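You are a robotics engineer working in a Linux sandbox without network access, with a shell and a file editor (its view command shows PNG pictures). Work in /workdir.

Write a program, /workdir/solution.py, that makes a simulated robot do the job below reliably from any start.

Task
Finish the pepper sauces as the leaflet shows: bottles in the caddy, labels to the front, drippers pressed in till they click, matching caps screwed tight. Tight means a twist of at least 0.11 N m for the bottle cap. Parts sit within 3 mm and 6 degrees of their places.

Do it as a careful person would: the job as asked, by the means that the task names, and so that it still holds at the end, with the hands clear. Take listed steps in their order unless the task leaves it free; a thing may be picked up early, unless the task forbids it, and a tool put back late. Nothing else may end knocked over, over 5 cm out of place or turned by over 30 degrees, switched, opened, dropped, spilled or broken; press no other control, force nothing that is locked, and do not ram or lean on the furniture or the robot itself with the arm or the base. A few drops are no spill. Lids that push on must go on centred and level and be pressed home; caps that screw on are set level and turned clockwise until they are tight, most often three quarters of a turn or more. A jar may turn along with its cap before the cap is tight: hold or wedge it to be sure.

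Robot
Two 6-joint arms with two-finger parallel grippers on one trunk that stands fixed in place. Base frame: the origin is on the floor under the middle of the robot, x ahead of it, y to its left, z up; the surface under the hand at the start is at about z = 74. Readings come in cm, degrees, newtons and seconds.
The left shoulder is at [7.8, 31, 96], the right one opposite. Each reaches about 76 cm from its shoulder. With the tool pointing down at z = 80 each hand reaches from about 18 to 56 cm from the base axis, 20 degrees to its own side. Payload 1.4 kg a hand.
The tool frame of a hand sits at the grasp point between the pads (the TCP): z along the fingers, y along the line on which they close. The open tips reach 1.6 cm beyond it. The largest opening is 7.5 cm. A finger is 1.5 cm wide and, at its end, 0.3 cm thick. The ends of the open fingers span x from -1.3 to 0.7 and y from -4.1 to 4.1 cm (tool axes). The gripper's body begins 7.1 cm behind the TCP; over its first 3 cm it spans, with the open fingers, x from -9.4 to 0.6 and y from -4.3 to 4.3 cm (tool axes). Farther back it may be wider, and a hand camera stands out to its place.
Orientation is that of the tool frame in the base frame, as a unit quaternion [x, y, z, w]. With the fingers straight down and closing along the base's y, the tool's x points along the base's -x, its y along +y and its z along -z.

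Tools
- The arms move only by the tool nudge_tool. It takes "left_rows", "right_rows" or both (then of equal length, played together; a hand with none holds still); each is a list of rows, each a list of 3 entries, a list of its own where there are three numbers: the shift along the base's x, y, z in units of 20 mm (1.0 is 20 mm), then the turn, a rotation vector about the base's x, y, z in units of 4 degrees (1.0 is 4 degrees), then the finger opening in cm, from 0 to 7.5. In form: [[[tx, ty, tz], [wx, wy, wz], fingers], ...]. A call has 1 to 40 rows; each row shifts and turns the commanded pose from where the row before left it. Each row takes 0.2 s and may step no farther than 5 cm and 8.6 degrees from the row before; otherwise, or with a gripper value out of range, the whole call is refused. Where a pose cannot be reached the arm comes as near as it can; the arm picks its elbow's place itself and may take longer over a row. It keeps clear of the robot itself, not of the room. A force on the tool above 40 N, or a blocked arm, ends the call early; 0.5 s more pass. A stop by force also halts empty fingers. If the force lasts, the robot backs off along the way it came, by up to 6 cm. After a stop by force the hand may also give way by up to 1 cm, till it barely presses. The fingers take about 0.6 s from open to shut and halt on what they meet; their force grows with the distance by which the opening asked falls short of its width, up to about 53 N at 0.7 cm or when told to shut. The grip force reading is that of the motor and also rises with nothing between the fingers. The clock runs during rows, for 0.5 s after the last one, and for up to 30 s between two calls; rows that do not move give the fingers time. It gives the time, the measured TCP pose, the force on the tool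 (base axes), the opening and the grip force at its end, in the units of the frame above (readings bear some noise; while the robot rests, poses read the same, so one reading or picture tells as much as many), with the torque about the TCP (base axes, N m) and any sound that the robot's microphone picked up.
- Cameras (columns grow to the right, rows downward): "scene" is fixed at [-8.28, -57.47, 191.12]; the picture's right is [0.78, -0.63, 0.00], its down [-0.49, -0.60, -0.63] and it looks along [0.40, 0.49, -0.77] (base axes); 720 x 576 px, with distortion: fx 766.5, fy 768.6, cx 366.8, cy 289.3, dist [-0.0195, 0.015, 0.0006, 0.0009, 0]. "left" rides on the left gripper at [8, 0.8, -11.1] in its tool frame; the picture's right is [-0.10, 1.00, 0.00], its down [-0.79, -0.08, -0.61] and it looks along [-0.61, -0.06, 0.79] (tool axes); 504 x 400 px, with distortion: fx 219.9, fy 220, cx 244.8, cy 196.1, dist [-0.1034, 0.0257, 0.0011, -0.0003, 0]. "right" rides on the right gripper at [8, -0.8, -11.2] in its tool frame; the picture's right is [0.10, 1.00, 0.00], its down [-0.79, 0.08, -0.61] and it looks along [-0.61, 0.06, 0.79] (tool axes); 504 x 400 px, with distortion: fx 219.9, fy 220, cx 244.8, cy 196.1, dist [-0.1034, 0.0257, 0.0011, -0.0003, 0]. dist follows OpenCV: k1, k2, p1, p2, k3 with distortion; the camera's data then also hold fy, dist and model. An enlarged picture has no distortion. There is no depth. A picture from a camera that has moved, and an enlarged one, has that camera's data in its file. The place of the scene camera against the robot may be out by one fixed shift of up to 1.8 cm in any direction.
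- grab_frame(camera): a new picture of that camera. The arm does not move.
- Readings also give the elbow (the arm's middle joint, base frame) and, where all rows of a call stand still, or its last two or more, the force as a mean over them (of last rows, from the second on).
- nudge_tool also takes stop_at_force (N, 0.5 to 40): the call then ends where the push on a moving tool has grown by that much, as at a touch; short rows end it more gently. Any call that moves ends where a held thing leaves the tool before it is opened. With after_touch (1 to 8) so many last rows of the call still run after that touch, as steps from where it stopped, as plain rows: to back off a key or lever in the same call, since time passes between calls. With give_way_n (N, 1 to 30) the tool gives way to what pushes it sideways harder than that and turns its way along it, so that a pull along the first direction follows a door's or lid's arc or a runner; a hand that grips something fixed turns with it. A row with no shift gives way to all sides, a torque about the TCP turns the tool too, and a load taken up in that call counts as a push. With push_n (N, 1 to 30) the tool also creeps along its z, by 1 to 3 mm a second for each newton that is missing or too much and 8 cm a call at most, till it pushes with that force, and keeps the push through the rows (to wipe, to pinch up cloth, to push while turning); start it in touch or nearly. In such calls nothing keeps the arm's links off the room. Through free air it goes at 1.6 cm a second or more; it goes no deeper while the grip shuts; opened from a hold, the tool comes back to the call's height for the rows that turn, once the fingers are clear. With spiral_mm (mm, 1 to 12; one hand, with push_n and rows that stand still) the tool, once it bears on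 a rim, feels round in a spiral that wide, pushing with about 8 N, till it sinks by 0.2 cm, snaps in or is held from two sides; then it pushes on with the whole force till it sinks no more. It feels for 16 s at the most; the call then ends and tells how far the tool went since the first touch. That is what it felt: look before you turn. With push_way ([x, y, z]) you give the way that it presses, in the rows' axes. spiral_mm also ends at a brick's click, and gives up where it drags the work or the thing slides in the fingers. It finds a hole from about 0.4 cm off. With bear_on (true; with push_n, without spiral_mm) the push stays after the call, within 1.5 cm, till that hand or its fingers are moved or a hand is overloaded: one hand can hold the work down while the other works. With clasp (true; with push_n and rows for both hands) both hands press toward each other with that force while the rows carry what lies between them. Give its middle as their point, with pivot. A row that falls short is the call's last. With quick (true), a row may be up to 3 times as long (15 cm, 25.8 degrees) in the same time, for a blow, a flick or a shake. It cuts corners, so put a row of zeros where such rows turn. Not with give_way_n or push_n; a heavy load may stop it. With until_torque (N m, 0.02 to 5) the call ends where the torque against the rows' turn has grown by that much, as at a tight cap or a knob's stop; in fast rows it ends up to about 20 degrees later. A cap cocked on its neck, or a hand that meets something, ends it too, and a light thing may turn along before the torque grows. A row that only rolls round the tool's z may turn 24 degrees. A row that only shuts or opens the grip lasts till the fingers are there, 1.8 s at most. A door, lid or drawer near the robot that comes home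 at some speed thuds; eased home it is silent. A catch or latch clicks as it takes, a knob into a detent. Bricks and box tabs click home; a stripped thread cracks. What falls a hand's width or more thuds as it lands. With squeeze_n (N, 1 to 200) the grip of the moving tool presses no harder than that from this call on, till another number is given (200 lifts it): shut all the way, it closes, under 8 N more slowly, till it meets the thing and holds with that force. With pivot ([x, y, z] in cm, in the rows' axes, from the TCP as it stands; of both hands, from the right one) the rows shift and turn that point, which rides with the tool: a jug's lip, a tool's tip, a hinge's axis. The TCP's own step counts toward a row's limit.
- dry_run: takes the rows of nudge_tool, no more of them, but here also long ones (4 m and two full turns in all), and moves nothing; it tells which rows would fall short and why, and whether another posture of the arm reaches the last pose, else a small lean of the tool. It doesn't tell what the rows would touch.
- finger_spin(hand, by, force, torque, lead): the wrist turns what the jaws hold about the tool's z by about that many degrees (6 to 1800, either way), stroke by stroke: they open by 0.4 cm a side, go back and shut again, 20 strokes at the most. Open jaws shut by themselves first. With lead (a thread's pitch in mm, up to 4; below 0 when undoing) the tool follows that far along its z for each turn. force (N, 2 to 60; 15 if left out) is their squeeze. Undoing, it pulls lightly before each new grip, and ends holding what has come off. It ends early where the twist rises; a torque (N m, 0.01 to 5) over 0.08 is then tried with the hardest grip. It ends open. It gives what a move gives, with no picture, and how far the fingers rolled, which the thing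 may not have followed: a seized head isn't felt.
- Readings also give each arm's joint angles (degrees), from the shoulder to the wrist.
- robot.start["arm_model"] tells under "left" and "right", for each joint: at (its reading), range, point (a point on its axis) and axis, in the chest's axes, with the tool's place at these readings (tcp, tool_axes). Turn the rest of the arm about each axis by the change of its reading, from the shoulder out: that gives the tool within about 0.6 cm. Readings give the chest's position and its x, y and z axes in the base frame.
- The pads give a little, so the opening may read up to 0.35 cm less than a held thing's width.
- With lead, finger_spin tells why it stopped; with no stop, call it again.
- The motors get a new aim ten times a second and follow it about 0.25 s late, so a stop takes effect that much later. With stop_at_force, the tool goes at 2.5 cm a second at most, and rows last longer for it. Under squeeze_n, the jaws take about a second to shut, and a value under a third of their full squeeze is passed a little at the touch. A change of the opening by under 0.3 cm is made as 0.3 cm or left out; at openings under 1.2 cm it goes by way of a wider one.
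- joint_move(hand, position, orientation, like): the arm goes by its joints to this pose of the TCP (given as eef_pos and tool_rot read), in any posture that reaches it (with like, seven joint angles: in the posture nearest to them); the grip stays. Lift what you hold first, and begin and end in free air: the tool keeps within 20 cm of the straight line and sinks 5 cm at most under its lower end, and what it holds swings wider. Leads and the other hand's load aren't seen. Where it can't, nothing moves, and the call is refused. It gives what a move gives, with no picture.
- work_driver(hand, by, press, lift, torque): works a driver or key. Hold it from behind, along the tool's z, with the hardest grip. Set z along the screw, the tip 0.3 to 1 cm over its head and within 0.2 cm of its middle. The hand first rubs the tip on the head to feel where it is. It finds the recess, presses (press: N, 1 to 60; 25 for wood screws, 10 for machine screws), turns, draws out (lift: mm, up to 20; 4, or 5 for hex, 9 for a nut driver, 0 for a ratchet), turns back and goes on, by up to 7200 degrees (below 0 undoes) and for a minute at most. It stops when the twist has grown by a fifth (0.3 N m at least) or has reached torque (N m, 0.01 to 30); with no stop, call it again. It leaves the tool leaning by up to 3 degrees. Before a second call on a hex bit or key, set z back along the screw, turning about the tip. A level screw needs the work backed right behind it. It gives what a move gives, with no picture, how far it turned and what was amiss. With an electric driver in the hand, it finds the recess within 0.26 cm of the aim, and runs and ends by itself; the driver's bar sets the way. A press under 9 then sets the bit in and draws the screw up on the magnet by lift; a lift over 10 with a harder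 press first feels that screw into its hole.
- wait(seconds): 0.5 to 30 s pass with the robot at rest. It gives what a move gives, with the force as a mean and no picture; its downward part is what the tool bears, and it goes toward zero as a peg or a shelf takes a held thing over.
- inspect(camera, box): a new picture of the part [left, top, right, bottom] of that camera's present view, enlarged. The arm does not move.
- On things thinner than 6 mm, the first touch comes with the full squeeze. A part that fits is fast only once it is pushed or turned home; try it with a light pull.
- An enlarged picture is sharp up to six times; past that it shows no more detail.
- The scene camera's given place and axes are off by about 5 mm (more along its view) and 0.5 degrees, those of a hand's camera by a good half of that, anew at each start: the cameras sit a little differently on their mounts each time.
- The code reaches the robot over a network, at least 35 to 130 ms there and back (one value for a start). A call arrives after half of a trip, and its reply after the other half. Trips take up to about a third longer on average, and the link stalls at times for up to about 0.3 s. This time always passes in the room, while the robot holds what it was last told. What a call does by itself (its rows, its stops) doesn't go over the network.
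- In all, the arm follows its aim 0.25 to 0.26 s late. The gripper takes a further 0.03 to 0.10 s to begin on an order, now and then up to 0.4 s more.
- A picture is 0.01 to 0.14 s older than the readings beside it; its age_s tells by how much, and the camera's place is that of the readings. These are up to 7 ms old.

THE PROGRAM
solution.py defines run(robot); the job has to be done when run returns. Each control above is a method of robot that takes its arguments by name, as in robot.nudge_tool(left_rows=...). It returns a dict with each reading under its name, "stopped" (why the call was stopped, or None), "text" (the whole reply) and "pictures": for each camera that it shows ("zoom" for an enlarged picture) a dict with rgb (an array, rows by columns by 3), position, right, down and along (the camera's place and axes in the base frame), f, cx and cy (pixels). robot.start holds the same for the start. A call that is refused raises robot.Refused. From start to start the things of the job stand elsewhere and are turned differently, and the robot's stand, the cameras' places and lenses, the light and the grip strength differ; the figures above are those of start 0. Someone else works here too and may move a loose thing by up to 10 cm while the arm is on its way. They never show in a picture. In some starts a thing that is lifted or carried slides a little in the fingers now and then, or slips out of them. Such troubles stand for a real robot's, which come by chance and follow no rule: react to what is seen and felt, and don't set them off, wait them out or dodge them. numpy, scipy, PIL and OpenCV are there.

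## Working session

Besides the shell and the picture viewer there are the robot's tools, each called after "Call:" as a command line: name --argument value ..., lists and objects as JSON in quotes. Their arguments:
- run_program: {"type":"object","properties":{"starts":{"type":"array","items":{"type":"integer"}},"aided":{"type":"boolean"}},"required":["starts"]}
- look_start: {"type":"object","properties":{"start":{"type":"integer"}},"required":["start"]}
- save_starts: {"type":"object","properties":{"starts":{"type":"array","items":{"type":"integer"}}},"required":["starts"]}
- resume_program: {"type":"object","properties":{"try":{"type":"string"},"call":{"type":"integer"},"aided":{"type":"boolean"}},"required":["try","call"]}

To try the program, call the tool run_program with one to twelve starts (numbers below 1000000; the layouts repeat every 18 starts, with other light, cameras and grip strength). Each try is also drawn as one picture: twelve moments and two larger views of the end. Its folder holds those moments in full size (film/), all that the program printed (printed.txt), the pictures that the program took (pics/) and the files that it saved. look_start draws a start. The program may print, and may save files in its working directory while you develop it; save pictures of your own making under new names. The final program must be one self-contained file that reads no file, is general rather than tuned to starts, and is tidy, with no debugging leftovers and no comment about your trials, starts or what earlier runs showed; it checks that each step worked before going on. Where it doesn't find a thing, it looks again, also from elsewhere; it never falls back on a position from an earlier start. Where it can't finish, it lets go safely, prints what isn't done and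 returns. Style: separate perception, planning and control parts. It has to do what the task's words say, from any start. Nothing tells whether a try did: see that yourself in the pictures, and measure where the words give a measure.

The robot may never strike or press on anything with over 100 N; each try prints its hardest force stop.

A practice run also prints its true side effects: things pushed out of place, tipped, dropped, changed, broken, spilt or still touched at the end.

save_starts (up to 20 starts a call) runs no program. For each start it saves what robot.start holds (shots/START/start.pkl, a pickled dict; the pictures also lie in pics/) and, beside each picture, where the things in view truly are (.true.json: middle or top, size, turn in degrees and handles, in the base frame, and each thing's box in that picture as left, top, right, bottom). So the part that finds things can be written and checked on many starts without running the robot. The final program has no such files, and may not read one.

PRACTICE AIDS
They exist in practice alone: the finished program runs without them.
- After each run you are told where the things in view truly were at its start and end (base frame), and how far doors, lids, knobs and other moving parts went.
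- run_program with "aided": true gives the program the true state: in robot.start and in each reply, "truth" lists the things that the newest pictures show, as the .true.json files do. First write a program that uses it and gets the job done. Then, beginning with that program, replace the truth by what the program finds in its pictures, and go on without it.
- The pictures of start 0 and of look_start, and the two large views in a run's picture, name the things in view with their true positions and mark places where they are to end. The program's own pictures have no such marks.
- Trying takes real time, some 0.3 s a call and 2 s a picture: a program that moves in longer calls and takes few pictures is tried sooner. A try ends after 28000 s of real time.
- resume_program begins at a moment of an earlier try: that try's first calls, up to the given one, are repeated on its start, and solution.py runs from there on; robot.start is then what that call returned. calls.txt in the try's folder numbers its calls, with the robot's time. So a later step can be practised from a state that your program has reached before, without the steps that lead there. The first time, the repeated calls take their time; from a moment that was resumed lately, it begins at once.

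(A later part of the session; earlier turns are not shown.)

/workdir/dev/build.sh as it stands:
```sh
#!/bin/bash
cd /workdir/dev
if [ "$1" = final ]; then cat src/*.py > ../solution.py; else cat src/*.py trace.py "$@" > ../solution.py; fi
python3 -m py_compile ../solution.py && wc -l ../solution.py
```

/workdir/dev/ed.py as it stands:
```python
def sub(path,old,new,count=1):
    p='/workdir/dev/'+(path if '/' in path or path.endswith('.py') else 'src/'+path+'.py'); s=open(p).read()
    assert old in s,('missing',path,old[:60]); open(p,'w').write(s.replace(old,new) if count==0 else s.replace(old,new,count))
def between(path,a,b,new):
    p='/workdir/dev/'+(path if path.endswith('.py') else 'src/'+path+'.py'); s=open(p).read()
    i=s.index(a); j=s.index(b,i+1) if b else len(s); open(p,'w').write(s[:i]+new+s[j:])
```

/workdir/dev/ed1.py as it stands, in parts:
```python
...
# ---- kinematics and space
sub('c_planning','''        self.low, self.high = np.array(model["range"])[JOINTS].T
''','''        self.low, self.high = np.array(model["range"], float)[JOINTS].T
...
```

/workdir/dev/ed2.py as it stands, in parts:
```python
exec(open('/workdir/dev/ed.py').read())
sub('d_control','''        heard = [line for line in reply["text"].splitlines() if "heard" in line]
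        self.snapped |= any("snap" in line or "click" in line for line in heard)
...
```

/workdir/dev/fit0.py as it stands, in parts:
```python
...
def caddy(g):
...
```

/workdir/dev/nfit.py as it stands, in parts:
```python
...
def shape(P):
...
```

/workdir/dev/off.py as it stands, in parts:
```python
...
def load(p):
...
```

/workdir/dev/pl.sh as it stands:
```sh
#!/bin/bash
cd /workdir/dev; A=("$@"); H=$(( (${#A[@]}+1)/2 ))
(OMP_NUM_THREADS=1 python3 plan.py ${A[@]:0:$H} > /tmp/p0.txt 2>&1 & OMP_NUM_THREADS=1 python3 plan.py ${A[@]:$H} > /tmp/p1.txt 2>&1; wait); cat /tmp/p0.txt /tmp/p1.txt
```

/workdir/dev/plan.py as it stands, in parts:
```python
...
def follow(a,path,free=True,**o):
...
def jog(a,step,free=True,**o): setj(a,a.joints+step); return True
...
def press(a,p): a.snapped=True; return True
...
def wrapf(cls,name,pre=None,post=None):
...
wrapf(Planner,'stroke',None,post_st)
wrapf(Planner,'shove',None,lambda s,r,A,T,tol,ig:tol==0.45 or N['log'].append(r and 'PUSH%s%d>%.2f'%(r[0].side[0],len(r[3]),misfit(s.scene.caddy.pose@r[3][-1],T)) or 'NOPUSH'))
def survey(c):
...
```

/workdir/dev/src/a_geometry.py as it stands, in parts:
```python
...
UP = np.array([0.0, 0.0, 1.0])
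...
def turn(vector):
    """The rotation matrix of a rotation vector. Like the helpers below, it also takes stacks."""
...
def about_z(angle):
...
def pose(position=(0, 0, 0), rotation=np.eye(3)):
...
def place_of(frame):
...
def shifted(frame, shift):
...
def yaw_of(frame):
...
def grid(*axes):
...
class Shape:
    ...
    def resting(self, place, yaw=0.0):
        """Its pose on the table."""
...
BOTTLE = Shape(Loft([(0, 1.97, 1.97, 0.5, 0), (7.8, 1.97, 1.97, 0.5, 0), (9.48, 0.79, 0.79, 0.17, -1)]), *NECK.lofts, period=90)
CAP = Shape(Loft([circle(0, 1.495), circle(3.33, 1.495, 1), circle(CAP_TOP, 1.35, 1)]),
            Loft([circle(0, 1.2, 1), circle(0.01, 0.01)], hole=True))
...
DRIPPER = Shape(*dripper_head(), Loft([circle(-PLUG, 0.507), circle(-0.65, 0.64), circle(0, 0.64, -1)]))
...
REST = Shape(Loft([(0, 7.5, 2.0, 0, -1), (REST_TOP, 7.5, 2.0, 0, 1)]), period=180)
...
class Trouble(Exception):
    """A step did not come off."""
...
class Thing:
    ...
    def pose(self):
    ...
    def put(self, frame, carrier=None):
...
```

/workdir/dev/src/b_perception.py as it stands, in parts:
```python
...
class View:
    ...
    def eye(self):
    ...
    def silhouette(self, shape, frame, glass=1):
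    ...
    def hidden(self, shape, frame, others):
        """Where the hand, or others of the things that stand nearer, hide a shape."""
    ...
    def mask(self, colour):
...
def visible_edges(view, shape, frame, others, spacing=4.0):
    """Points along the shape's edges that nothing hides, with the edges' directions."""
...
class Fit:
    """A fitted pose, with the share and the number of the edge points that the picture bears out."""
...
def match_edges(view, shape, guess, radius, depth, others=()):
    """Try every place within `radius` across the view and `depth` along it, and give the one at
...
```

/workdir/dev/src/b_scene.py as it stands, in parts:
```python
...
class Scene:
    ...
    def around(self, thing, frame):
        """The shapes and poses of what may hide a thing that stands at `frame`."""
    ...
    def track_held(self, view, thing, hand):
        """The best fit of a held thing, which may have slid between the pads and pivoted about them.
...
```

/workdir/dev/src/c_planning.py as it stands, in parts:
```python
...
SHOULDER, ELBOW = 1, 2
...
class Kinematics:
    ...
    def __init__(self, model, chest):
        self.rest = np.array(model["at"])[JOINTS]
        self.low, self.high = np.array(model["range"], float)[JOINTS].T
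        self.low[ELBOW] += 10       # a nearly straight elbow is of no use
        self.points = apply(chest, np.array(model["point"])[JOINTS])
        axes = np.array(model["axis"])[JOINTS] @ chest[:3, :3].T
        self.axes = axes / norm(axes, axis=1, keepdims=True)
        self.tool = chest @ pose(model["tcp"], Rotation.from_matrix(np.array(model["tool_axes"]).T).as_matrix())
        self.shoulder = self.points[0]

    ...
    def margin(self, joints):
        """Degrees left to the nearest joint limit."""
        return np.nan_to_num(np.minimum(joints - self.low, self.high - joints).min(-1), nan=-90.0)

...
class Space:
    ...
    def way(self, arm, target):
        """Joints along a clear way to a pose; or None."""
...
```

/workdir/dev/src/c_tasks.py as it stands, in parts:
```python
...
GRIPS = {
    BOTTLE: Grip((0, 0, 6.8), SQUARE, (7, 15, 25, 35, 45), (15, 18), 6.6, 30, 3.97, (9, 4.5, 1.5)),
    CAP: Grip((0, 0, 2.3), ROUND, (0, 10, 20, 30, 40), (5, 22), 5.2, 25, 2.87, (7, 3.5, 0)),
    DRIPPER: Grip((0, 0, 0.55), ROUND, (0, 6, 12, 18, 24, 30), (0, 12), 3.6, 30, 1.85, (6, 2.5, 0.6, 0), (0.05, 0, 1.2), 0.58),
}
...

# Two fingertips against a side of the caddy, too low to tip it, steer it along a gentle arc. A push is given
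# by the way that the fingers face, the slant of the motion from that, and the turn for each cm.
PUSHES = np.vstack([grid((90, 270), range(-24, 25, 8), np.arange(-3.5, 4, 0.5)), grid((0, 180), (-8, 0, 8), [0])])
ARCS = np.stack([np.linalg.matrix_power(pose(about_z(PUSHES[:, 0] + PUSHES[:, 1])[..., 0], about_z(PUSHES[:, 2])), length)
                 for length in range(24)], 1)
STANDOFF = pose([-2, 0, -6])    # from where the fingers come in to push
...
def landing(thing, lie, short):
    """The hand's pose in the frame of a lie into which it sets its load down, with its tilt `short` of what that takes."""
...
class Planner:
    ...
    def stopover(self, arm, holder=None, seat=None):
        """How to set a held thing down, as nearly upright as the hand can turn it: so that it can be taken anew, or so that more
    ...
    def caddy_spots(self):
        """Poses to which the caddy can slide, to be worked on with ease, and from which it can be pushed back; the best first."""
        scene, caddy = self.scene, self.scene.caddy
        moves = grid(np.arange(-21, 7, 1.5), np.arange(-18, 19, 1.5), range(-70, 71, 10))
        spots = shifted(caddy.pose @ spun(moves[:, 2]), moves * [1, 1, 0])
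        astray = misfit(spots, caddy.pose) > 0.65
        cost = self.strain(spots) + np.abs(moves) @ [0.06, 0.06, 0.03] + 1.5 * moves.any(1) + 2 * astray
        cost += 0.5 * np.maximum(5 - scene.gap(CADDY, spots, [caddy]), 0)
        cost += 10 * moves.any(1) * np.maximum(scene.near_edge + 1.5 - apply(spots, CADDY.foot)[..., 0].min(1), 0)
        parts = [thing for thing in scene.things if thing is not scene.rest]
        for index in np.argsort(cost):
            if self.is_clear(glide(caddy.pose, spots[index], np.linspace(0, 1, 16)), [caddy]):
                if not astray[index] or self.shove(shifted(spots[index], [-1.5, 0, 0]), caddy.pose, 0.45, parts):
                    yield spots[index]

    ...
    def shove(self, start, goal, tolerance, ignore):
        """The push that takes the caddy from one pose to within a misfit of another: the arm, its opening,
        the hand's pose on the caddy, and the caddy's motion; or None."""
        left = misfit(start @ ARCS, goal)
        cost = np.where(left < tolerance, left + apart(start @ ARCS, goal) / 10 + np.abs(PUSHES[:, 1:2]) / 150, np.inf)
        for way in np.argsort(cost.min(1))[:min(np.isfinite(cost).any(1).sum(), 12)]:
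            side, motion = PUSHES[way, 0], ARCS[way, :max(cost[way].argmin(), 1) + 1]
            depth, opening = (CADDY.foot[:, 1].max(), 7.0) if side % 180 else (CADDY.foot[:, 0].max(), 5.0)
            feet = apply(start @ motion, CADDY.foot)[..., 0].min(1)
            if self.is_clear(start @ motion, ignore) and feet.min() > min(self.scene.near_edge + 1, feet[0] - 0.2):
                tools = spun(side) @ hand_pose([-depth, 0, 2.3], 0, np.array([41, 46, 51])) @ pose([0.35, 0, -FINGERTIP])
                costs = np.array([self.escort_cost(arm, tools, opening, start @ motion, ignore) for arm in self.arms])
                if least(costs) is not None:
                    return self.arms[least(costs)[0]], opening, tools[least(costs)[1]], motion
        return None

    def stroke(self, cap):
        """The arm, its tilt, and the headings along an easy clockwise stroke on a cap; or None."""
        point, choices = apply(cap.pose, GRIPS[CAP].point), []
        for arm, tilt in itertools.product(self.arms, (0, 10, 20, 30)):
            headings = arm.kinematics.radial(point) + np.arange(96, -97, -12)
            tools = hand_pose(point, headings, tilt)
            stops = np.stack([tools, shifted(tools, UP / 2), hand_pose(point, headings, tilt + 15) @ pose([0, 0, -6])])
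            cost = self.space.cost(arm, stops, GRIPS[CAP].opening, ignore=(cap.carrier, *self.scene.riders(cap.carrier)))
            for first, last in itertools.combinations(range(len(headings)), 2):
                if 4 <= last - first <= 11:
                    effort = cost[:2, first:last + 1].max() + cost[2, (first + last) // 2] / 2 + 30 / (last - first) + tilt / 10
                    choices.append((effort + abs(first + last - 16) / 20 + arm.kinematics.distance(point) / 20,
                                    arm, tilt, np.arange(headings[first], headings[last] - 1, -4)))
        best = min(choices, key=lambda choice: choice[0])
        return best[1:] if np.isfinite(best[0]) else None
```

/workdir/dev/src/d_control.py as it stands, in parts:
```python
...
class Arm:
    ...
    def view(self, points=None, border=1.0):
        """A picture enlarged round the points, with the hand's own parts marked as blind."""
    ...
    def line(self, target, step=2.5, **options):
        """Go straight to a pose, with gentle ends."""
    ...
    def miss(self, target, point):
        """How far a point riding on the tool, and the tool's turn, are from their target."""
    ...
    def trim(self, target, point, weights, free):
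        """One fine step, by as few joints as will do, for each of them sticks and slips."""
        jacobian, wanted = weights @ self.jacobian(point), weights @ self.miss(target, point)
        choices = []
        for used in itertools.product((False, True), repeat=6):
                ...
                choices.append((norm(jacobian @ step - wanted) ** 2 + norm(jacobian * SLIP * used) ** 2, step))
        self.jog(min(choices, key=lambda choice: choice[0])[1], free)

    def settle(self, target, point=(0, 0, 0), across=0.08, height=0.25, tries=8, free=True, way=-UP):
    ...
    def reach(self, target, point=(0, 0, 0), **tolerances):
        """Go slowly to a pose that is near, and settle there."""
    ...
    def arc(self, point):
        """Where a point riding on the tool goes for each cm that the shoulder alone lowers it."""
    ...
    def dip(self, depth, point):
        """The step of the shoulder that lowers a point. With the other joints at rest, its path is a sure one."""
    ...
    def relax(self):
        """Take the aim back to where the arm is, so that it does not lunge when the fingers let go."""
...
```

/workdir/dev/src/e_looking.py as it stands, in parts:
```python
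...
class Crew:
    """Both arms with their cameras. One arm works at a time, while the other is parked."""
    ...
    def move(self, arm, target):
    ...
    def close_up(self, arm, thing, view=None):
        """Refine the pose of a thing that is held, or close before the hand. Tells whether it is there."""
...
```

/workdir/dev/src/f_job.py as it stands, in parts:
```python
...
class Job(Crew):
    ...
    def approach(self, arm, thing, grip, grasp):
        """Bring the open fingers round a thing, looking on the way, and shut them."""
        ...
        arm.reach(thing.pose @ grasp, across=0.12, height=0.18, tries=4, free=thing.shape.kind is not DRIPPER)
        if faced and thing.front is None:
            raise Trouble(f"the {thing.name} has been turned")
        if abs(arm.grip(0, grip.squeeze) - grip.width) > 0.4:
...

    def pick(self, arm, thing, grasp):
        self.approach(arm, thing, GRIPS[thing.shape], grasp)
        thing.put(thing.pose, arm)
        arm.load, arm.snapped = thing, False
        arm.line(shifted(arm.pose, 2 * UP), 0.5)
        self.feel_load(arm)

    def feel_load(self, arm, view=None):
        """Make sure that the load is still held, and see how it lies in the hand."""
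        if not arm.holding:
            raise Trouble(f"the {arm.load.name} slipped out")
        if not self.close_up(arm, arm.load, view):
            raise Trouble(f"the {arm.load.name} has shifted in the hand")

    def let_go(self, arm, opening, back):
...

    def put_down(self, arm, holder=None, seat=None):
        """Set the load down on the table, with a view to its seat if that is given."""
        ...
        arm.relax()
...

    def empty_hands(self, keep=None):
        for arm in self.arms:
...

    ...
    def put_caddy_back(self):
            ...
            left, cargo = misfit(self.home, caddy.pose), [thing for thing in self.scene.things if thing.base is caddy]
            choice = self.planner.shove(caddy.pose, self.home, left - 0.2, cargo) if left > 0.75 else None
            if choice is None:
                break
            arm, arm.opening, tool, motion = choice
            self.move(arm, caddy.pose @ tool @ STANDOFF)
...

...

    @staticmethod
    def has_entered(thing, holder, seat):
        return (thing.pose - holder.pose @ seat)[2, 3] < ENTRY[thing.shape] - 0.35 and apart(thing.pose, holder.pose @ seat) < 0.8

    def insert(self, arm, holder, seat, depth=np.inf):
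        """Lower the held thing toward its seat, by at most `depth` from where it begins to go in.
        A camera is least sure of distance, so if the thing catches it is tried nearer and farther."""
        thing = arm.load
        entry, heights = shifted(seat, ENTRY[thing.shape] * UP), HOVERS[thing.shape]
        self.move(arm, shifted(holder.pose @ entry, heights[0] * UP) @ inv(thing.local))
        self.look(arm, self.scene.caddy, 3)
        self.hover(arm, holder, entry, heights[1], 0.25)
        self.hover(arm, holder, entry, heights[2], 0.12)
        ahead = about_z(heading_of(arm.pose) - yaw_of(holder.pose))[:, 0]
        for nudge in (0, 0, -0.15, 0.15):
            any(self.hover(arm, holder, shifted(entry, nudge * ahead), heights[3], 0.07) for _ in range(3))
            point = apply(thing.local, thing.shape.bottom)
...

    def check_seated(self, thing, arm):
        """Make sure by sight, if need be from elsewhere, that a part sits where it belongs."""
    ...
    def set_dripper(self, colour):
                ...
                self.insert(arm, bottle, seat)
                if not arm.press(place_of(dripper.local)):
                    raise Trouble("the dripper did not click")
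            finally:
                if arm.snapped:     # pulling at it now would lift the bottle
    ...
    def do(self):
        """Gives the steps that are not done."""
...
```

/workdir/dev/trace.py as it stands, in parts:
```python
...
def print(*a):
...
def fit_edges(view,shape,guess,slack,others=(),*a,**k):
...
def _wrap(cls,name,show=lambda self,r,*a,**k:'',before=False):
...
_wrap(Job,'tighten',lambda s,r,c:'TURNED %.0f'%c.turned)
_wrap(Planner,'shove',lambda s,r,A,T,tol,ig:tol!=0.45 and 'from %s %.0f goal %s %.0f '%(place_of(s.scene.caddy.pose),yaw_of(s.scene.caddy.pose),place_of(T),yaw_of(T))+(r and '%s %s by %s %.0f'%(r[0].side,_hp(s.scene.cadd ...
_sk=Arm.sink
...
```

```bash
cd /workdir/dev; cat > /tmp/e.py <<'EOF'
exec(open('/workdir/dev/ed.py').read())
between('b_scene','    def track_held(self','    def track_standing','''    def track_held(self, view, thing, hand):
        """The best fit of a held thing, which may have slid between the pads and pivoted about them.
        While it is all but hidden, it is taken to lie as it did."""
        others = [other for other in self.around(thing, thing.pose) if other[0] is not REST]
        if len(visible_edges(view, thing.shape, thing.pose, others)[0]) < 50:
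            return Fit(thing.pose, 0.5)
        slack = np.array([0.4, 0.12, 0.4, 1, 3, 1])
        best = fit_edges(view, thing.shape, thing.pose, slack, others, axes=hand)
        for radius, pivot in itertools.product((0.9, 2.5), (0, 4, -4, 9, -9, 15, -15, 23, -23, 32, -32)):
            start = hand @ pose(rotation=turn([0, pivot, 0])) @ thing.local
            fit = fit_edges(view, thing.shape, match_edges(view, thing.shape, start, radius, radius / 2, others), slack, others, axes=hand)
            if fit.share > best.share + 0.04 * bool(pivot) and fit.count > max(0.7 * best.count, 30):
                best = fit
            if best.share > (0.88 if radius < 1 and abs(pivot) < 20 else 0.7):
                break
        if thing.shape is not BOTTLE:
            return best
        # A bottle's long edges look the same however far it has slid, so its colour has to tell.
        evidence = np.where(view.hidden(BOTTLE, best.frame, others), 0, 2.0 * view.mask(thing.colour) - 1)
        evidence /= view.silhouette(BOTTLE, best.frame, glass=0).sum() + 1
        fits = [best, *(fit_edges(view, BOTTLE, frame @ pose(-drop * UP), slack, others, axes=hand)
                        for frame, drop in [(best.frame, -1.35), (best.frame, 1.35), *((thing.pose, drop / 2) for drop in range(6))])]
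        return max(fits, key=lambda fit: fit.share + (evidence * view.silhouette(BOTTLE, fit.frame, glass=0)).sum() + 0.03 * (fit is best))

''')
EOF
python3 /tmp/e.py
(OMP_NUM_THREADS=1 python3 t_slid.py 0 6 > /tmp/a.txt & OMP_NUM_THREADS=1 python3 t_slid.py 1 6 > /tmp/b.txt; wait); cat /tmp/a.txt /tmp/b.txt | awk '{bad=0; for(i=4;i<=NF;i++){v=$i; sub(/\(.*/,"",v); if(v>0.2||v<-0.2)bad=1} if(bad||NF<4)print}'
```

```text
182
026_start36/k0070.pkl green 0.92  0.03(0.99)  0.05(0.96)  2.97(0.93)  0.03(0.99)
026_start37/k0071.pkl yellow 0.98  0.06(0.95)  0.26(0.82)  0.06(0.95)  0.06(0.95)
026_start70/k0038.pkl red 0.85  0.02(0.95)  1.00(0.81)  0.02(0.95)  0.02(0.95)
027_start109/k0073.pkl green 0.98  0.03(0.95)  0.03(0.96) -0.15(0.88)  0.03(0.95)
027_start116/k0040.pkl red 0.96  0.03(0.94)  0.03(0.95)  0.23(0.82)  0.03(0.94)
033_start120/k0088.pkl yellow 0.91 -0.00(0.92)  0.07(0.85) -0.02(0.93) -0.00(0.92)
033_start120/k0130.pkl yellow 0.79 -0.00(0.79)  0.00(0.78)  1.47(0.75)  0.00(0.79)
033_start120/k0143.pkl yellow 0.75 -0.02(0.86)  0.01(0.75) -0.03(0.85) -0.03(0.84)
033_start120/k0155.pkl yellow 0.83 -0.02(0.84) -0.02(0.83) -0.01(0.81) -0.01(0.84)
033_start120/k0171.pkl yellow 0.84 -0.00(0.84) -0.00(0.84)  0.01(0.86) -0.00(0.84)
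033_start122/k0077.pkl green 0.89 -0.00(0.88)  0.13(0.83)  1.71(0.94) -0.00(0.88)
033_start127/k0080.pkl red 0.98  0.00(0.98)  0.14(0.90) -0.31(0.90) -0.00(0.97)
033_start128/k0037.pkl red 0.97 -0.00(0.97) -0.02(0.90) -0.08(0.92) -0.00(0.97)
033_start128/k0073.pkl green 0.95 -0.00(0.95)  0.00(0.95) -0.00(0.95) -0.00(0.95)
037_start138/k0096.pkl yellow 0.95 -0.00(0.95)  0.01(0.93) -0.00(0.94) -0.01(0.94)
037_start139/k0086.pkl green 0.88 -0.00(0.88)  0.07(0.85)  0.00(0.89) -0.00(0.88)
0 1.0
0.7 0.9666666666666667
1.3 0.9
2.0 1.0
182
026_start37/k0063.pkl yellow 0.95  0.08(0.92)  0.28(0.81)  0.08(0.93)  0.08(0.92)
027_start109/k0059.pkl red 0.98  0.04(0.95)  0.04(0.94) -0.07(0.89)  0.04(0.95)
027_start116/k0041.pkl red 0.93  0.01(0.96)  0.01(0.95)  2.76(0.93)  0.01(0.96)
027_start119/k0037.pkl red 0.94  0.08(0.91)  0.09(0.91) -0.07(0.78)  0.08(0.91)
033_start120/k0108.pkl yellow 0.74  0.04(0.79) -0.02(0.73) -0.02(0.74) -0.03(0.75)
033_start120/k0120.pkl yellow 0.75 -0.00(0.76) -0.00(0.75) -0.00(0.74) -0.00(0.76)
033_start120/k0133.pkl yellow 0.76  0.01(0.82) -0.01(0.84) -0.01(0.75) -0.00(0.76)
033_start120/k0145.pkl yellow 0.75 -0.02(0.76) -0.01(0.73)  0.04(0.75) -0.02(0.76)
033_start127/k0070.pkl red 0.9 -0.00(0.93) -0.09(0.86) -0.06(0.91) -0.00(0.93)
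033_start127/k0082.pkl red 0.97 -0.00(0.99) -0.34(0.90) -0.31(0.90) -0.00(0.99)
033_start128/k0039.pkl red 0.97 -0.00(0.97)  0.00(0.97) -0.09(0.94) -0.00(0.97)
033_start128/k0075.pkl green 0.94  0.00(0.94)  0.00(0.93) -0.00(0.93)  0.00(0.94)
037_start138/k0074.pkl yellow 0.81  0.01(0.83)  0.01(0.82) -0.01(0.88)  0.02(0.81)
037_start138/k0086.pkl yellow 0.91 -0.00(0.92)  0.12(0.85)  0.00(0.91) -0.00(0.92)
037_start139/k0088.pkl green 0.88 -0.00(0.88) -0.00(0.88)  0.00(0.88) -0.00(0.88)
0 1.0
0.7 1.0
1.3 0.9655172413793104
2.0 1.0
```

```bash
cd /workdir/dev; cat > /tmp/e.py <<'EOF'
exec(open('/workdir/dev/ed.py').read())
sub('b_scene','''        fits = [best, *(fit_edges(view, BOTTLE, frame @ pose(-drop * UP), slack, others, axes=hand)
                        for frame, drop in [(best.frame, -1.35), (best.frame, 1.35), *((thing.pose, drop / 2) for drop in range(6))])]
''','''        starts = best.frame @ pose(-1.35 * UP), *(thing.pose @ pose(np.outer(np.arange(0, 2.6, 0.3), -UP)))
        fits = [best, *(fit_edges(view, BOTTLE, start, slack, others, axes=hand) for start in starts)]
''')
EOF
python3 /tmp/e.py
time (OMP_NUM_THREADS=1 python3 t_slid.py 0 3 > /tmp/a.txt & OMP_NUM_THREADS=1 python3 t_slid.py 1 3 > /tmp/b.txt; wait); cat /tmp/a.txt /tmp/b.txt | awk '{bad=0; for(i=4;i<=NF;i++){v=$i; sub(/\(.*/,"",v); if(v+0>0.25||v+0<-0.25)bad=1} if(bad||NF<4)print}'
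```

```text
182
026_start37/k0050.pkl yellow 0.94  0.07(0.90)  0.07(0.90)  0.07(0.90)  0.27(0.84)
026_start37/k0061.pkl yellow 0.89  0.04(0.95)  0.08(0.97)  0.04(0.96)  0.28(0.84)
026_start37/k0066.pkl yellow 0.93  0.10(0.93)  0.10(0.92)  0.09(0.94)  0.33(0.81)
026_start37/k0071.pkl yellow 0.98  0.06(0.95)  0.06(0.95)  0.06(0.95)  0.26(0.82)
026_start40/k0042.pkl yellow 0.79  0.19(0.89)  0.12(0.87)  0.12(0.85)  0.35(0.85)
026_start40/k0047.pkl yellow 0.87  0.05(0.85)  0.05(0.85)  0.04(0.84)  0.33(0.83)
027_start109/k0066.pkl red 0.99  0.03(0.98)  0.03(0.98)  0.03(0.98)  2.00(0.50)
027_start113/k0061.pkl red 0.97  0.05(0.92)  0.05(0.92)  0.05(0.93)  0.37(0.83)
027_start116/k0107.pkl green 0.93  0.06(0.88)  0.06(0.88)  0.06(0.88)  0.36(0.79)
033_start120/k0137.pkl yellow 0.74  0.00(0.81)  0.00(0.75) -0.00(0.74)  3.04(0.77)
033_start122/k0077.pkl green 0.89 -0.00(0.88)  0.13(0.83)  1.71(0.94)  0.01(0.89)
033_start127/k0086.pkl red 0.98 -0.00(0.96)  0.01(0.98)  0.00(0.98)  2.00(0.50)
037_start139/k0037.pkl red 0.43 -1.38(0.46) -1.38(0.48) -1.22(0.45)  1.49(0.34)
037_start139/k0040.pkl red 0.43 -1.42(0.49) -1.54(0.41) -1.17(0.46) -0.09(0.52)
0 1.0
0.7 1.0
1.3 0.9830508474576272
2.0 0.8983050847457628
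182
026_start37/k0063.pkl yellow 0.95  0.08(0.92)  0.08(0.92)  0.08(0.93)  0.28(0.81)
026_start40/k0039.pkl yellow 0.91  0.04(0.91)  0.05(0.91)  0.04(0.91)  0.43(0.81)
026_start40/k0044.pkl yellow 0.79  0.07(0.92)  0.08(0.91)  0.08(0.91)  0.36(0.80)
027_start108/k0038.pkl red 0.9  0.06(0.88)  0.06(0.88)  0.13(0.92)  1.08(0.86)
027_start116/k0089.pkl green 0.94  0.06(0.91)  0.06(0.91)  0.06(0.91)  0.52(0.79)
027_start116/k0094.pkl green 0.93  0.04(0.92)  0.05(0.91)  0.04(0.91)  0.34(0.81)
027_start116/k0108.pkl green 0.91  0.04(0.94)  0.04(0.94)  0.04(0.94)  2.03(0.90)
033_start127/k0088.pkl red 0.65  0.00(0.50)  0.59(0.50)  1.10(0.50)  1.70(0.50)
037_start139/k0032.pkl red 0.64 -1.88(0.92) -1.70(0.68) -1.03(0.64) -0.40(0.62)
037_start139/k0038.pkl red 0.44 -2.44(0.43) -1.40(0.45) -1.16(0.44) -0.29(0.46)
037_start139/k0041.pkl red 0.46 -2.28(0.45) -1.05(0.49) -1.05(0.49) -0.01(0.46)
0 1.0
0.7 1.0
1.3 1.0
2.0 0.9107142857142857
real	7m41.236s
user	11m46.078s
sys	1m32.680s
```

```bash
cd /workdir/dev; cat exp_regrip.py; cat > /tmp/e.py <<'EOF'
exec(open('/workdir/dev/ed.py').read())
sub('b_scene','np.arange(0, 2.6, 0.3)','np.arange(0, 2.8, 0.3)')
# elbow
sub('c_planning','''        self.low[ELBOW] += 10       # a nearly straight elbow is of no use
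''','''        self.low[ELBOW] += 10
''')
sub('c_planning','''        """Degrees left to the nearest joint limit."""
        return np.nan_to_num(np.minimum(joints - self.low, self.high - joints).min(-1), nan=-90.0)''','''        """Degrees left to the nearest joint limit, or to an elbow that is too straight for fine moves."""
        return np.nan_to_num(np.minimum(joints - self.low - 8 * np.eye(6)[ELBOW], self.high - joints).min(-1), nan=-90.0)''')
sub('d_control','''        self.jog(min(choices, key=lambda choice: choice[0])[1], free)
''','''        step = min(choices, key=lambda choice: choice[0])[1]
        self.jog(step * 5 / max(np.abs(step).max(), 5), free)
''')
sub('f_job','''        if faced and thing.front is None:
''','''        if norm(arm.miss(thing.pose @ grasp, np.zeros(3))[:3]) > 0.9:
            raise Trouble(f"the {arm.side} hand does not get to the {thing.name}")
        if faced and thing.front is None:
''')
# pushes
sub('c_tasks','''# Two fingertips against a side of the caddy, too low to tip it, steer it along a gentle arc. A push is given
# by the way that the fingers face, the slant of the motion from that, and the turn for each cm.
PUSHES = np.vstack([grid((90, 270), range(-24, 25, 8), np.arange(-3.5, 4, 0.5)), grid((0, 180), (-8, 0, 8), [0])])
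ARCS = np.stack([np.linalg.matrix_power(pose(about_z(PUSHES[:, 0] + PUSHES[:, 1])[..., 0], about_z(PUSHES[:, 2])), length)
                 for length in range(24)], 1)''','''# Two fingertips against a side of the caddy, too low to tip it, steer it along a gentle arc. A push is given
# by the way that the fingers face and the turn for each cm.
PUSHES = np.vstack([grid((90, 270), np.arange(-3.5, 3.6, 0.25)), grid((0, 180), [0])])
ARCS = np.stack([np.linalg.matrix_power(pose(about_z(PUSHES.sum(1) - PUSHES[:, 1] / 2)[..., 0], about_z(PUSHES[:, 1])), length)
                 for length in range(24)], 1)''')
sub('c_tasks','about_z(PUSHES.sum(1) - PUSHES[:, 1] / 2)','about_z(PUSHES @ [1, 0.5])')
sub('c_tasks',' + np.abs(PUSHES[:, 1:2]) / 150, np.inf)',', np.inf)')
# putting down
between('f_job','    def pick(self','    def feel_load','''    def pick(self, arm, thing, grasp):
        """Lift a thing. A bottle that slides down till the fingers barely hold its body is set back."""
        self.approach(arm, thing, GRIPS[thing.shape], grasp)
        stand, depth = thing.pose, (arm.pose - thing.pose)[2, 3]
        thing.put(stand, arm)
        arm.load, arm.snapped = thing, False
        arm.line(shifted(arm.pose, 2 * UP), 0.5)
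        self.feel_load(arm)
        if thing.shape is BOTTLE and (arm.pose - thing.pose)[2, 3] > depth + 1.0:
            self.land(arm, BOTTLE, stand, 0, 0.5)
            raise Trouble(f"the {thing.name} slid in the fingers")

''')
between('f_job','    def put_down(self','    def empty_hands','''    def land(self, arm, lie, frame, short, height):
        """Lower the load from a height to its pose on the table, by feel, and leave it."""
        thing, grip = arm.load, GRIPS[arm.load.shape]
        tool = frame @ landing(thing, lie, short)
        arm.reach(shifted(tool, height * UP), across=0.3)
        arm.line(shifted(tool, -0.8 * UP), 0.3, free=False, stop_at_force=10)
        arm.relax()
        thing.put(lie.resting(place_of(arm.pose @ inv(tool) @ frame), yaw_of(arm.pose @ inv(tool) @ frame)))
        thing.shape, thing.astray = lie, bool(thing.shape.lean or lie.lean or short or height > 1)
        self.let_go(arm, grip.opening, grip.stops[0])

    def put_down(self, arm, holder=None, seat=None):
        """Set the load down on the table, with a view to its seat if that is given."""
        thing = arm.load
        lie, frame, short = self.planner.stopover(arm, holder, seat)
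        self.move(arm, shifted(frame, 3.5 * UP) @ landing(thing, lie, short))
        if not arm.holding:
            raise Trouble(f"the {thing.name} slipped out")
        self.land(arm, lie, frame, short, 1 if self.close_up(arm, thing) else 3.5)

''')
# dripper
sub('f_job','''                if not arm.press(place_of(dripper.local)):
                    raise Trouble("the dripper did not click")
''','''                self.press_home(arm)
''')
sub('f_job','''    def check_seated(self''','''    @staticmethod
    def press_home(arm):
        """Press the held dripper in till it clicks. The fingertips may meet the bottle's rim first, so they then take it higher up."""
        dripper, grip = arm.load, GRIPS[DRIPPER]
        if arm.press(place_of(dripper.local)):
            return
        arm.relax()
        frame = dripper.pose
        arm.grip(grip.width + 0.9)
        arm.jog(arm.dip(min(place_of(dripper.local)[2] - 2.25, 0) - 0.05, place_of(dripper.local)))
        arm.grip(0)
        dripper.put(frame, arm)
        if not (arm.holding and arm.press(place_of(dripper.local))):
            raise Trouble("the dripper did not click")

    def check_seated(self''')
EOF
python3 /tmp/e.py; ./build.sh; (./pl.sh 0 1 2 3 4 5 6 7 8 9 10 11 12 13 14 15 16 17 > /tmp/pl.txt 2>&1 &) ; sleep 570; cat /tmp/p0.txt /tmp/p1.txt
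```

```text
def run(robot):
    arm = Arm(robot, 'left'); arm.opening = 0.0; P0=arm.pose; pt=np.array([0,0,1.9])
    def rd(tag): _bi.print(tag,'F',arm.force,'p',place_of(arm.pose)-place_of(P0),'w',arm.width,arm.snapped)
    def pic(n): _Im.fromarray(arm.view(apply(arm.pose,[[0,0,1.6]]),2).rgb).save(n+'.jpg')
    rd('start'); arm.press(pt); rd('pressed'); pic('a'); arm.relax(); rd('relaxed'); pic('b'); arm.grip(2.7); rd('open')
    arm.jog(arm.dip(-0.3,pt)); rd('up'); arm.grip(0,30); rd('regrip'); pic('c')
    arm.press(pt); rd('pressed')
    pic('d'); arm.relax(); arm.grip(3.6); arm.lift(3)
2357 ../solution.py
0 OK 56s s44.1|Lc t20 w-30 r55|SLIDE>44,-3,-133 s10.8|Lrb t25 w50 r33|Lyb t25 w-5 r50|DOWN|Ryb t15 w38 r51|Lgb t25 w9 r56|Rd t0*2|Rd t24|Rgc t30 w-85 r46|l120t20|Ryc t10 w-86 r50|r132t10|Rrc t40 w-12 r63|DOWN|Rrc t10 w-25 r48|r132t0|PUSHr14>0.35 []
1 OK 49s s19.4|Rc t20 w-11 r54|SLIDE>41,-6,-77 s0.7|Lyb t15 w41 r43|Lrb t15 w23 r48|DOWN|Rrb t25 w4 r54|Lgb t25 w-45 r55|Rd t0*3|Rrc t10 w29 r49|r132t0|Rgc t30 w-43 r58|l132t0|Ryc t40 w2 r62|DOWN|Ryc t10 w-29 r40|r132t0|PUSHr15>0.23 []
2 OK 47s s6.1|Lc t20 w40 r44|SLIDE>44,0,-72 s3.4|Rrb t15 w54 r52|Lyb t15 w-17 r31|Lgb t15 w-6 r49|Ld t18|Rd t0|Rd t12|Rgc t20 w-84 r33|l132t0|Rrc t30 w-10 r51|r132t10|Ryc t30 w-11 r54|r132t10 []
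3 OK 47s s6.7|Lc t20 w44 r37|SLIDE>40,5,-66 s2.9|Lrb t15 w-64 r28|Lyb t7 w-72 r37|Lgb t15 w-102 r43|Ld t18|Rd t12|Rd t0|Rrc t10 w48 r43|r132t10|Rgc t30 w-2 r46|l132t0|Ryc t20 w-15 r49|l132t0 []
4 OK 46s s0.2|Lyb t15 w96 r17|Lrb t15 w-32 r37|Lgb t25 w-69 r37|Rd t12|Rd t0*2|Rrc t0 w-107 r31|r132t0|Rgc t10 w-95 r32|l132t0|Ryc t30 w-13 r38|l132t0 []
5 OK 59s s35.0|Rc t20 w-52 r51|SLIDE>41,-3,-67 s0.3|Lyb t15 w21 r46|Lrb t15 w-79 r46|DOWN|Lrb t25 w-86 r37|Lgb t25 w-54 r52|Rd t0*3|Rgc t10 w-98 r38|l132t0|Rrc t10 w-76 r50|r132t0|Ryc t30 w-8 r57|r132t0|PUSHl16>0.25 []
6 OK 47s s1.6|Lrb t15 w36 r24|Lyb t7 w-64 r32|Lgb t25 w-28 r45|Rd t18|Rd t0*2|Ryc t10 w81 r28|l132t0|Rrc t10 w-94 r33|r132t10|Rgc t30 w6 r35|l132t0 []
7 OK 58s s24.6|Lc t20 w-25 r53|SLIDE>43,3,52 s9.7|Lrb t15 w64 r36|Lgb t25 w13 r50|Lyb t15 w-13 r51|Rd t0|Rd t12|Rd t0|DOWN|Ld t0|Rgc t10 w-97 r50|r132t0|Ryc t20 w-8 r54|l132t10|Rrc t30 w-11 r55|l132t10|PUSHl11>0.03 []
8 OK 40s s17.5|Rc t20 w-43 r51|SLIDE>47,-13,-101 s4.5|Rrb t25 w65 r51|Lyb t15 w-15 r50|DOWN|Ryb t7 w-8 r47|Lgb t25 w16 r52|Rd t0*2|Rd t12|Rgc t20 w-34 r45|r120t10|Ryc t10 w38 r51|r132t0|Rrc t30 w-1 r61|r132t0|PUSHr16>0.11 []
9 OK 39s s4.0|Rrb t15 w-59 r43|Lgb t15 w37 r39|Lyb t25 w-41 r49|Rd t0*3|Ryc t10 w6 r41|r132t10|Rgc t10 w-86 r42|r132t10|Rrc t30 w5 r48|r132t10 []
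10 OK 44s s3.1|Lrb t15 w-4 r34|Lyb t15 w-7 r36|Lgb t15 w-45 r45|Rd t0|Rd t18|Rd t0|Ryc t10 w-68 r40|l132t0|Rgc t20 w-87 r41|l132t0|Rrc t30 w-8 r51|r132t0 []
11 OK 38s s21.3|Rc t20 w-63 r53|SLIDE>43,-8,-84 s1.5|Rrb t15 w70 r47|Lyb t25 w-36 r38|Lgb t15 w-34 r45|Rd t0|Rd t6|Rd t0|Rrc t10 w-12 r39|r132t0|Rgc t10 w-11 r48|r132t10|Ryc t30 w-9 r54|r132t0|PUSHl10>0.40 []
12 OK 51s s12.0|Lc t20 w10 r53|SLIDE>42,-5,-77 s0.7|Rrb t15 w-15 r48|Lgb t15 w-72 r44|Lyb t15 w70 r44|Rd t0*2|Rd t12|Ryc t10 w-8 r36|r132t0|Rgc t20 w-34 r40|l132t0|Rrc t10 w81 r44|r132t0|PUSHl8>0.58 []
13 OK 54s s4.3|Lc t20 w20 r41|SLIDE>39,-0,-95 s1.8|Lrb t15 w-60 r27|Lyb t7 w30 r39|Lgb t15 w-44 r40|Rd t0|Rd t12|Rd t0|Rgc t20 w-28 r38|l132t0|Rrc t10 w-97 r47|r132t0|Ryc t40 w19 r54|DOWN|Ryc t10 w-89 r41|r132t0 []
14 OK 55s s14.8|Lc t20 w59 r43|SLIDE>40,3,-56 s1.4|Lrb t15 w-77 r33|Lyb t15 w-33 r35|Lgb t15 w-8 r53|Rd t12*2|Rd t0|Ryc t20 w-10 r53|l132t0|Rgc t20 w-68 r53|l132t0|Rrc t40 w-4 r64|DOWN|Rrc t10 w-16 r33|r132t10|PUSHl11>0.12 []
15 OK 42s s4.1|Lgb t15 w-70 r28|Lrb t15 w-47 r36|Lyb t15 w-7 r39|Ld t0*3|Rgc t20 w-95 r34|l132t0|Lrc t20 w-16 r56|l132t10|Lyc t10 w-16 r49|l132t0 []
16 OK 64s s0.0|Lrb t15 w-56 r23|Lyb t15 w15 r38|DOWN|Lyb t15 w92 r29|Lgb t15 w-26 r41|DOWN|Lgb t15 w98 r29|Rd t0*3|Rrc t10 w-93 r32|r132t0|Rgc t30 w-1 r45|l132t0|Ryc t30 w-11 r46|r132t0 []
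17 OK 53s s5.3|Lc t20 w67 r50|SLIDE>44,-5,-72 s1.4|Rrb t25 w32 r56|Lyb t15 w33 r33|DOWN|Lyb t15 w31 r31|Lgb t15 w-59 r51|Rd t0*2|Rd t12|Ryc t10 w-28 r44|r132t10|Rrc t10 w-106 r49|r132t0|Rgc t30 w-4 r52|l132t10 []
```

```bash
cd /workdir/dev; cat > /tmp/e.py <<'EOF'
exec(open('/workdir/dev/ed.py').read())
sub('c_tasks','self.shove(shifted(spots[index], [-1.5, 0, 0]), caddy.pose, 0.45, parts)','self.way_back(spots[index], caddy.pose, 0.45, parts)')
sub('c_tasks','''    def stroke(self, cap):''','''    def way_back(self, start, goal, tolerance, ignore):
        """Like `shove`, but if need be it gives a push along the caddy's length, after which a second one will do."""
        for along in (0, 3, -3, 6, -6, 9, -9):
            between = start @ pose([along, 0, 0])
            choice = self.shove(between, goal, tolerance, ignore)
            choice = self.shove(start, between, 0.15, ignore) if choice and along else choice
            if choice:
                return choice
        return None

    def stroke(self, cap):''')
sub('f_job','''            choice = self.planner.shove(caddy.pose, self.home, left - 0.2, cargo) if left > 0.75 else None
            if choice is None:
                break
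''','''            choice = left > 0.75 and (self.planner.way_back(caddy.pose, self.home, 0.55, cargo)
                                      or self.planner.way_back(caddy.pose, self.home, left - 0.2, cargo))
            if not choice:
                break
''')
sub('plan.py',"wrapf(Planner,'shove',None","wrapf(Planner,'way_back',None")
sub('trace.py',"_wrap(Planner,'shove',","_wrap(Planner,'way_back',")
EOF
python3 /tmp/e.py; ./build.sh; timeout 560 ./pl.sh 0 1 2 5 7 8 11 12 14 17 18 25 | sed 's/|[LR][rgyd][^|]*//g; s/|[lr]1[^|]*//g'
```

```text
2368 ../solution.py
0 FAIL 1 51s s44.1|Lc t20 w-30 r55|SLIDE>41,-0,-83 s2.0|DOWN|NOPUSH|PUSHl14>1.33|NOPUSH|PUSHr4>1.33|NOPUSH|PUSHl3>1.10|NOPUSH*12 ['the caddy is not back in its place']
1 FAIL 1 74s s19.4|Rc t20 w-11 r54|SLIDE>40,-6,-77 s0.5|DOWN|NOPUSH*12 ['the caddy is not back in its place']
2 OK 43s s6.1|Lc t20 w40 r44|SLIDE>44,0,-72 s3.4
5 OK 51s s35.0|Rc t20 w-52 r51|SLIDE>41,-3,-67 s0.3|DOWN|PUSHl16>0.25 []
7 OK 49s s24.6|Lc t20 w-25 r53|SLIDE>41,1,62 s5.7|PUSHr4>2.19|PUSHl13>0.30 []
8 OK 42s s17.5|Rc t20 w-43 r51|SLIDE>43,-6,-71 s1.0|DOWN|NOPUSH|PUSHl11>0.78|NOPUSH*2 []
11 FAIL 1 51s s21.3|Rc t20 w-63 r53|SLIDE>38,-9,-104 s0.4|NOPUSH*12 ['the caddy is not back in its place']
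12 OK 43s s12.0|Lc t20 w10 r53|SLIDE>41,-7,-77 s0.7|PUSHl9>0.47 []
14 OK 55s s14.8|Lc t20 w59 r43|SLIDE>40,3,-56 s1.4|DOWN|PUSHl11>0.12 []
17 OK 46s s5.3|Lc t20 w67 r50|SLIDE>44,-5,-72 s1.4|DOWN
18 FAIL 1 55s s44.1|Lc t20 w-30 r55|SLIDE>41,-0,-83 s2.0|DOWN|NOPUSH|PUSHl14>1.33|NOPUSH|PUSHr4>1.33|NOPUSH|PUSHl3>1.10|NOPUSH*12 ['the caddy is not back in its place']
25 OK 47s s24.6|Lc t20 w-25 r53|SLIDE>41,1,62 s5.7|PUSHr4>2.19|PUSHl13>0.30 []
```

```bash
cd /workdir/dev; cat > /tmp/e.py <<'EOF'
exec(open('/workdir/dev/ed.py').read())
sub('c_tasks','''                if not astray[index] or self.way_back(spots[index], caddy.pose, 0.45, parts):
''','''                nearby = shifted(spots[index], [[-1.5, 0, 0], [0, -1, 0], [0, 1, 0]])
                if not astray[index] or all(self.way_back(spot, caddy.pose, 0.45, parts) for spot in nearby):
''')
EOF
python3 /tmp/e.py; ./build.sh; timeout 570 ./pl.sh 0 1 5 7 8 11 12 14 | sed 's/|[LR][rgyd][^|]*//g; s/|[lr]1[^|]*//g'
```

```text
2369 ../solution.py
0 OK 49s s44.1|Lc t20 w-30 r55|SLIDE>43,1,-83 s3.8|DOWN|PUSHr7>2.50|PUSHl15>0.51 []
1 OK 54s s19.4|Rc t20 w-11 r54|SLIDE>41,-6,-77 s0.7|DOWN|DOWN|PUSHr15>0.23 []
5 OK 47s s35.0|Rc t20 w-52 r51|SLIDE>41,-3,-67 s0.3|DOWN|PUSHl16>0.25 []
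7 OK 39s s24.6|Lc t20 w-25 r53|SLIDE>41,1,62 s5.7|PUSHr4>2.19|PUSHl13>0.30 []
8 OK 47s s17.5|Rc t20 w-43 r51|SLIDE>43,-6,-81 s1.1|DOWN|PUSHr4>1.77|PUSHl10>0.47 []
11 OK 39s s21.3|Rc t20 w-63 r53|SLIDE>40,-9,-104 s0.7|PUSHr4>2.08|PUSHl11>0.38 []
12 OK 40s s12.0|Lc t20 w10 r53|SLIDE>42,-5,-87 s1.3|PUSHl7>0.35 []
14 OK 51s s14.8|Lc t20 w59 r43|SLIDE>40,3,-56 s1.4|DOWN|PUSHl11>0.12 []
```

```bash
cd /workdir/dev; cat > exp_inject.py <<'EOF'

# ---- experiment: let one part fall while it is carried ----
_INJ={}
_tr0=Crew.travel
def _travel(self,arm,target):
    if 'kind' not in _INJ:
        r=np.random.default_rng(int(abs(self.arms[0].robot.start['left_eef_pos'][0])*100)+int(abs(self.arms[0].robot.start['right_eef_pos'][1])*1e4))
        _INJ.update(kind=[DRIPPER,CAP,BOTTLE][r.integers(3)],skip=int(r.integers(3)),share=r.uniform(0.1,0.7),seen=[])
    th=arm.load
    if th is not None and th.shape is _INJ['kind'] and not _INJ.get('done') and th not in _INJ['seen']:
        _INJ['seen'].append(th)
        if len(_INJ['seen'])>_INJ['skip']:
            _INJ['done']=True; path=self.space.way(arm,target)
            if path is not None:
                arm.follow(path[:max(int(len(path)*_INJ['share']),1)])
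                print('INJECT',th.name,'at',place_of(th.pose).round(0)); arm.grip(min(arm.width+1.5,7)); arm.grip(0)
                raise Trouble('left the tool')
    return _tr0(self,arm,target)
Crew.travel=_travel
EOF
./build.sh exp_inject.py
```

```text
2388 ../solution.py
```

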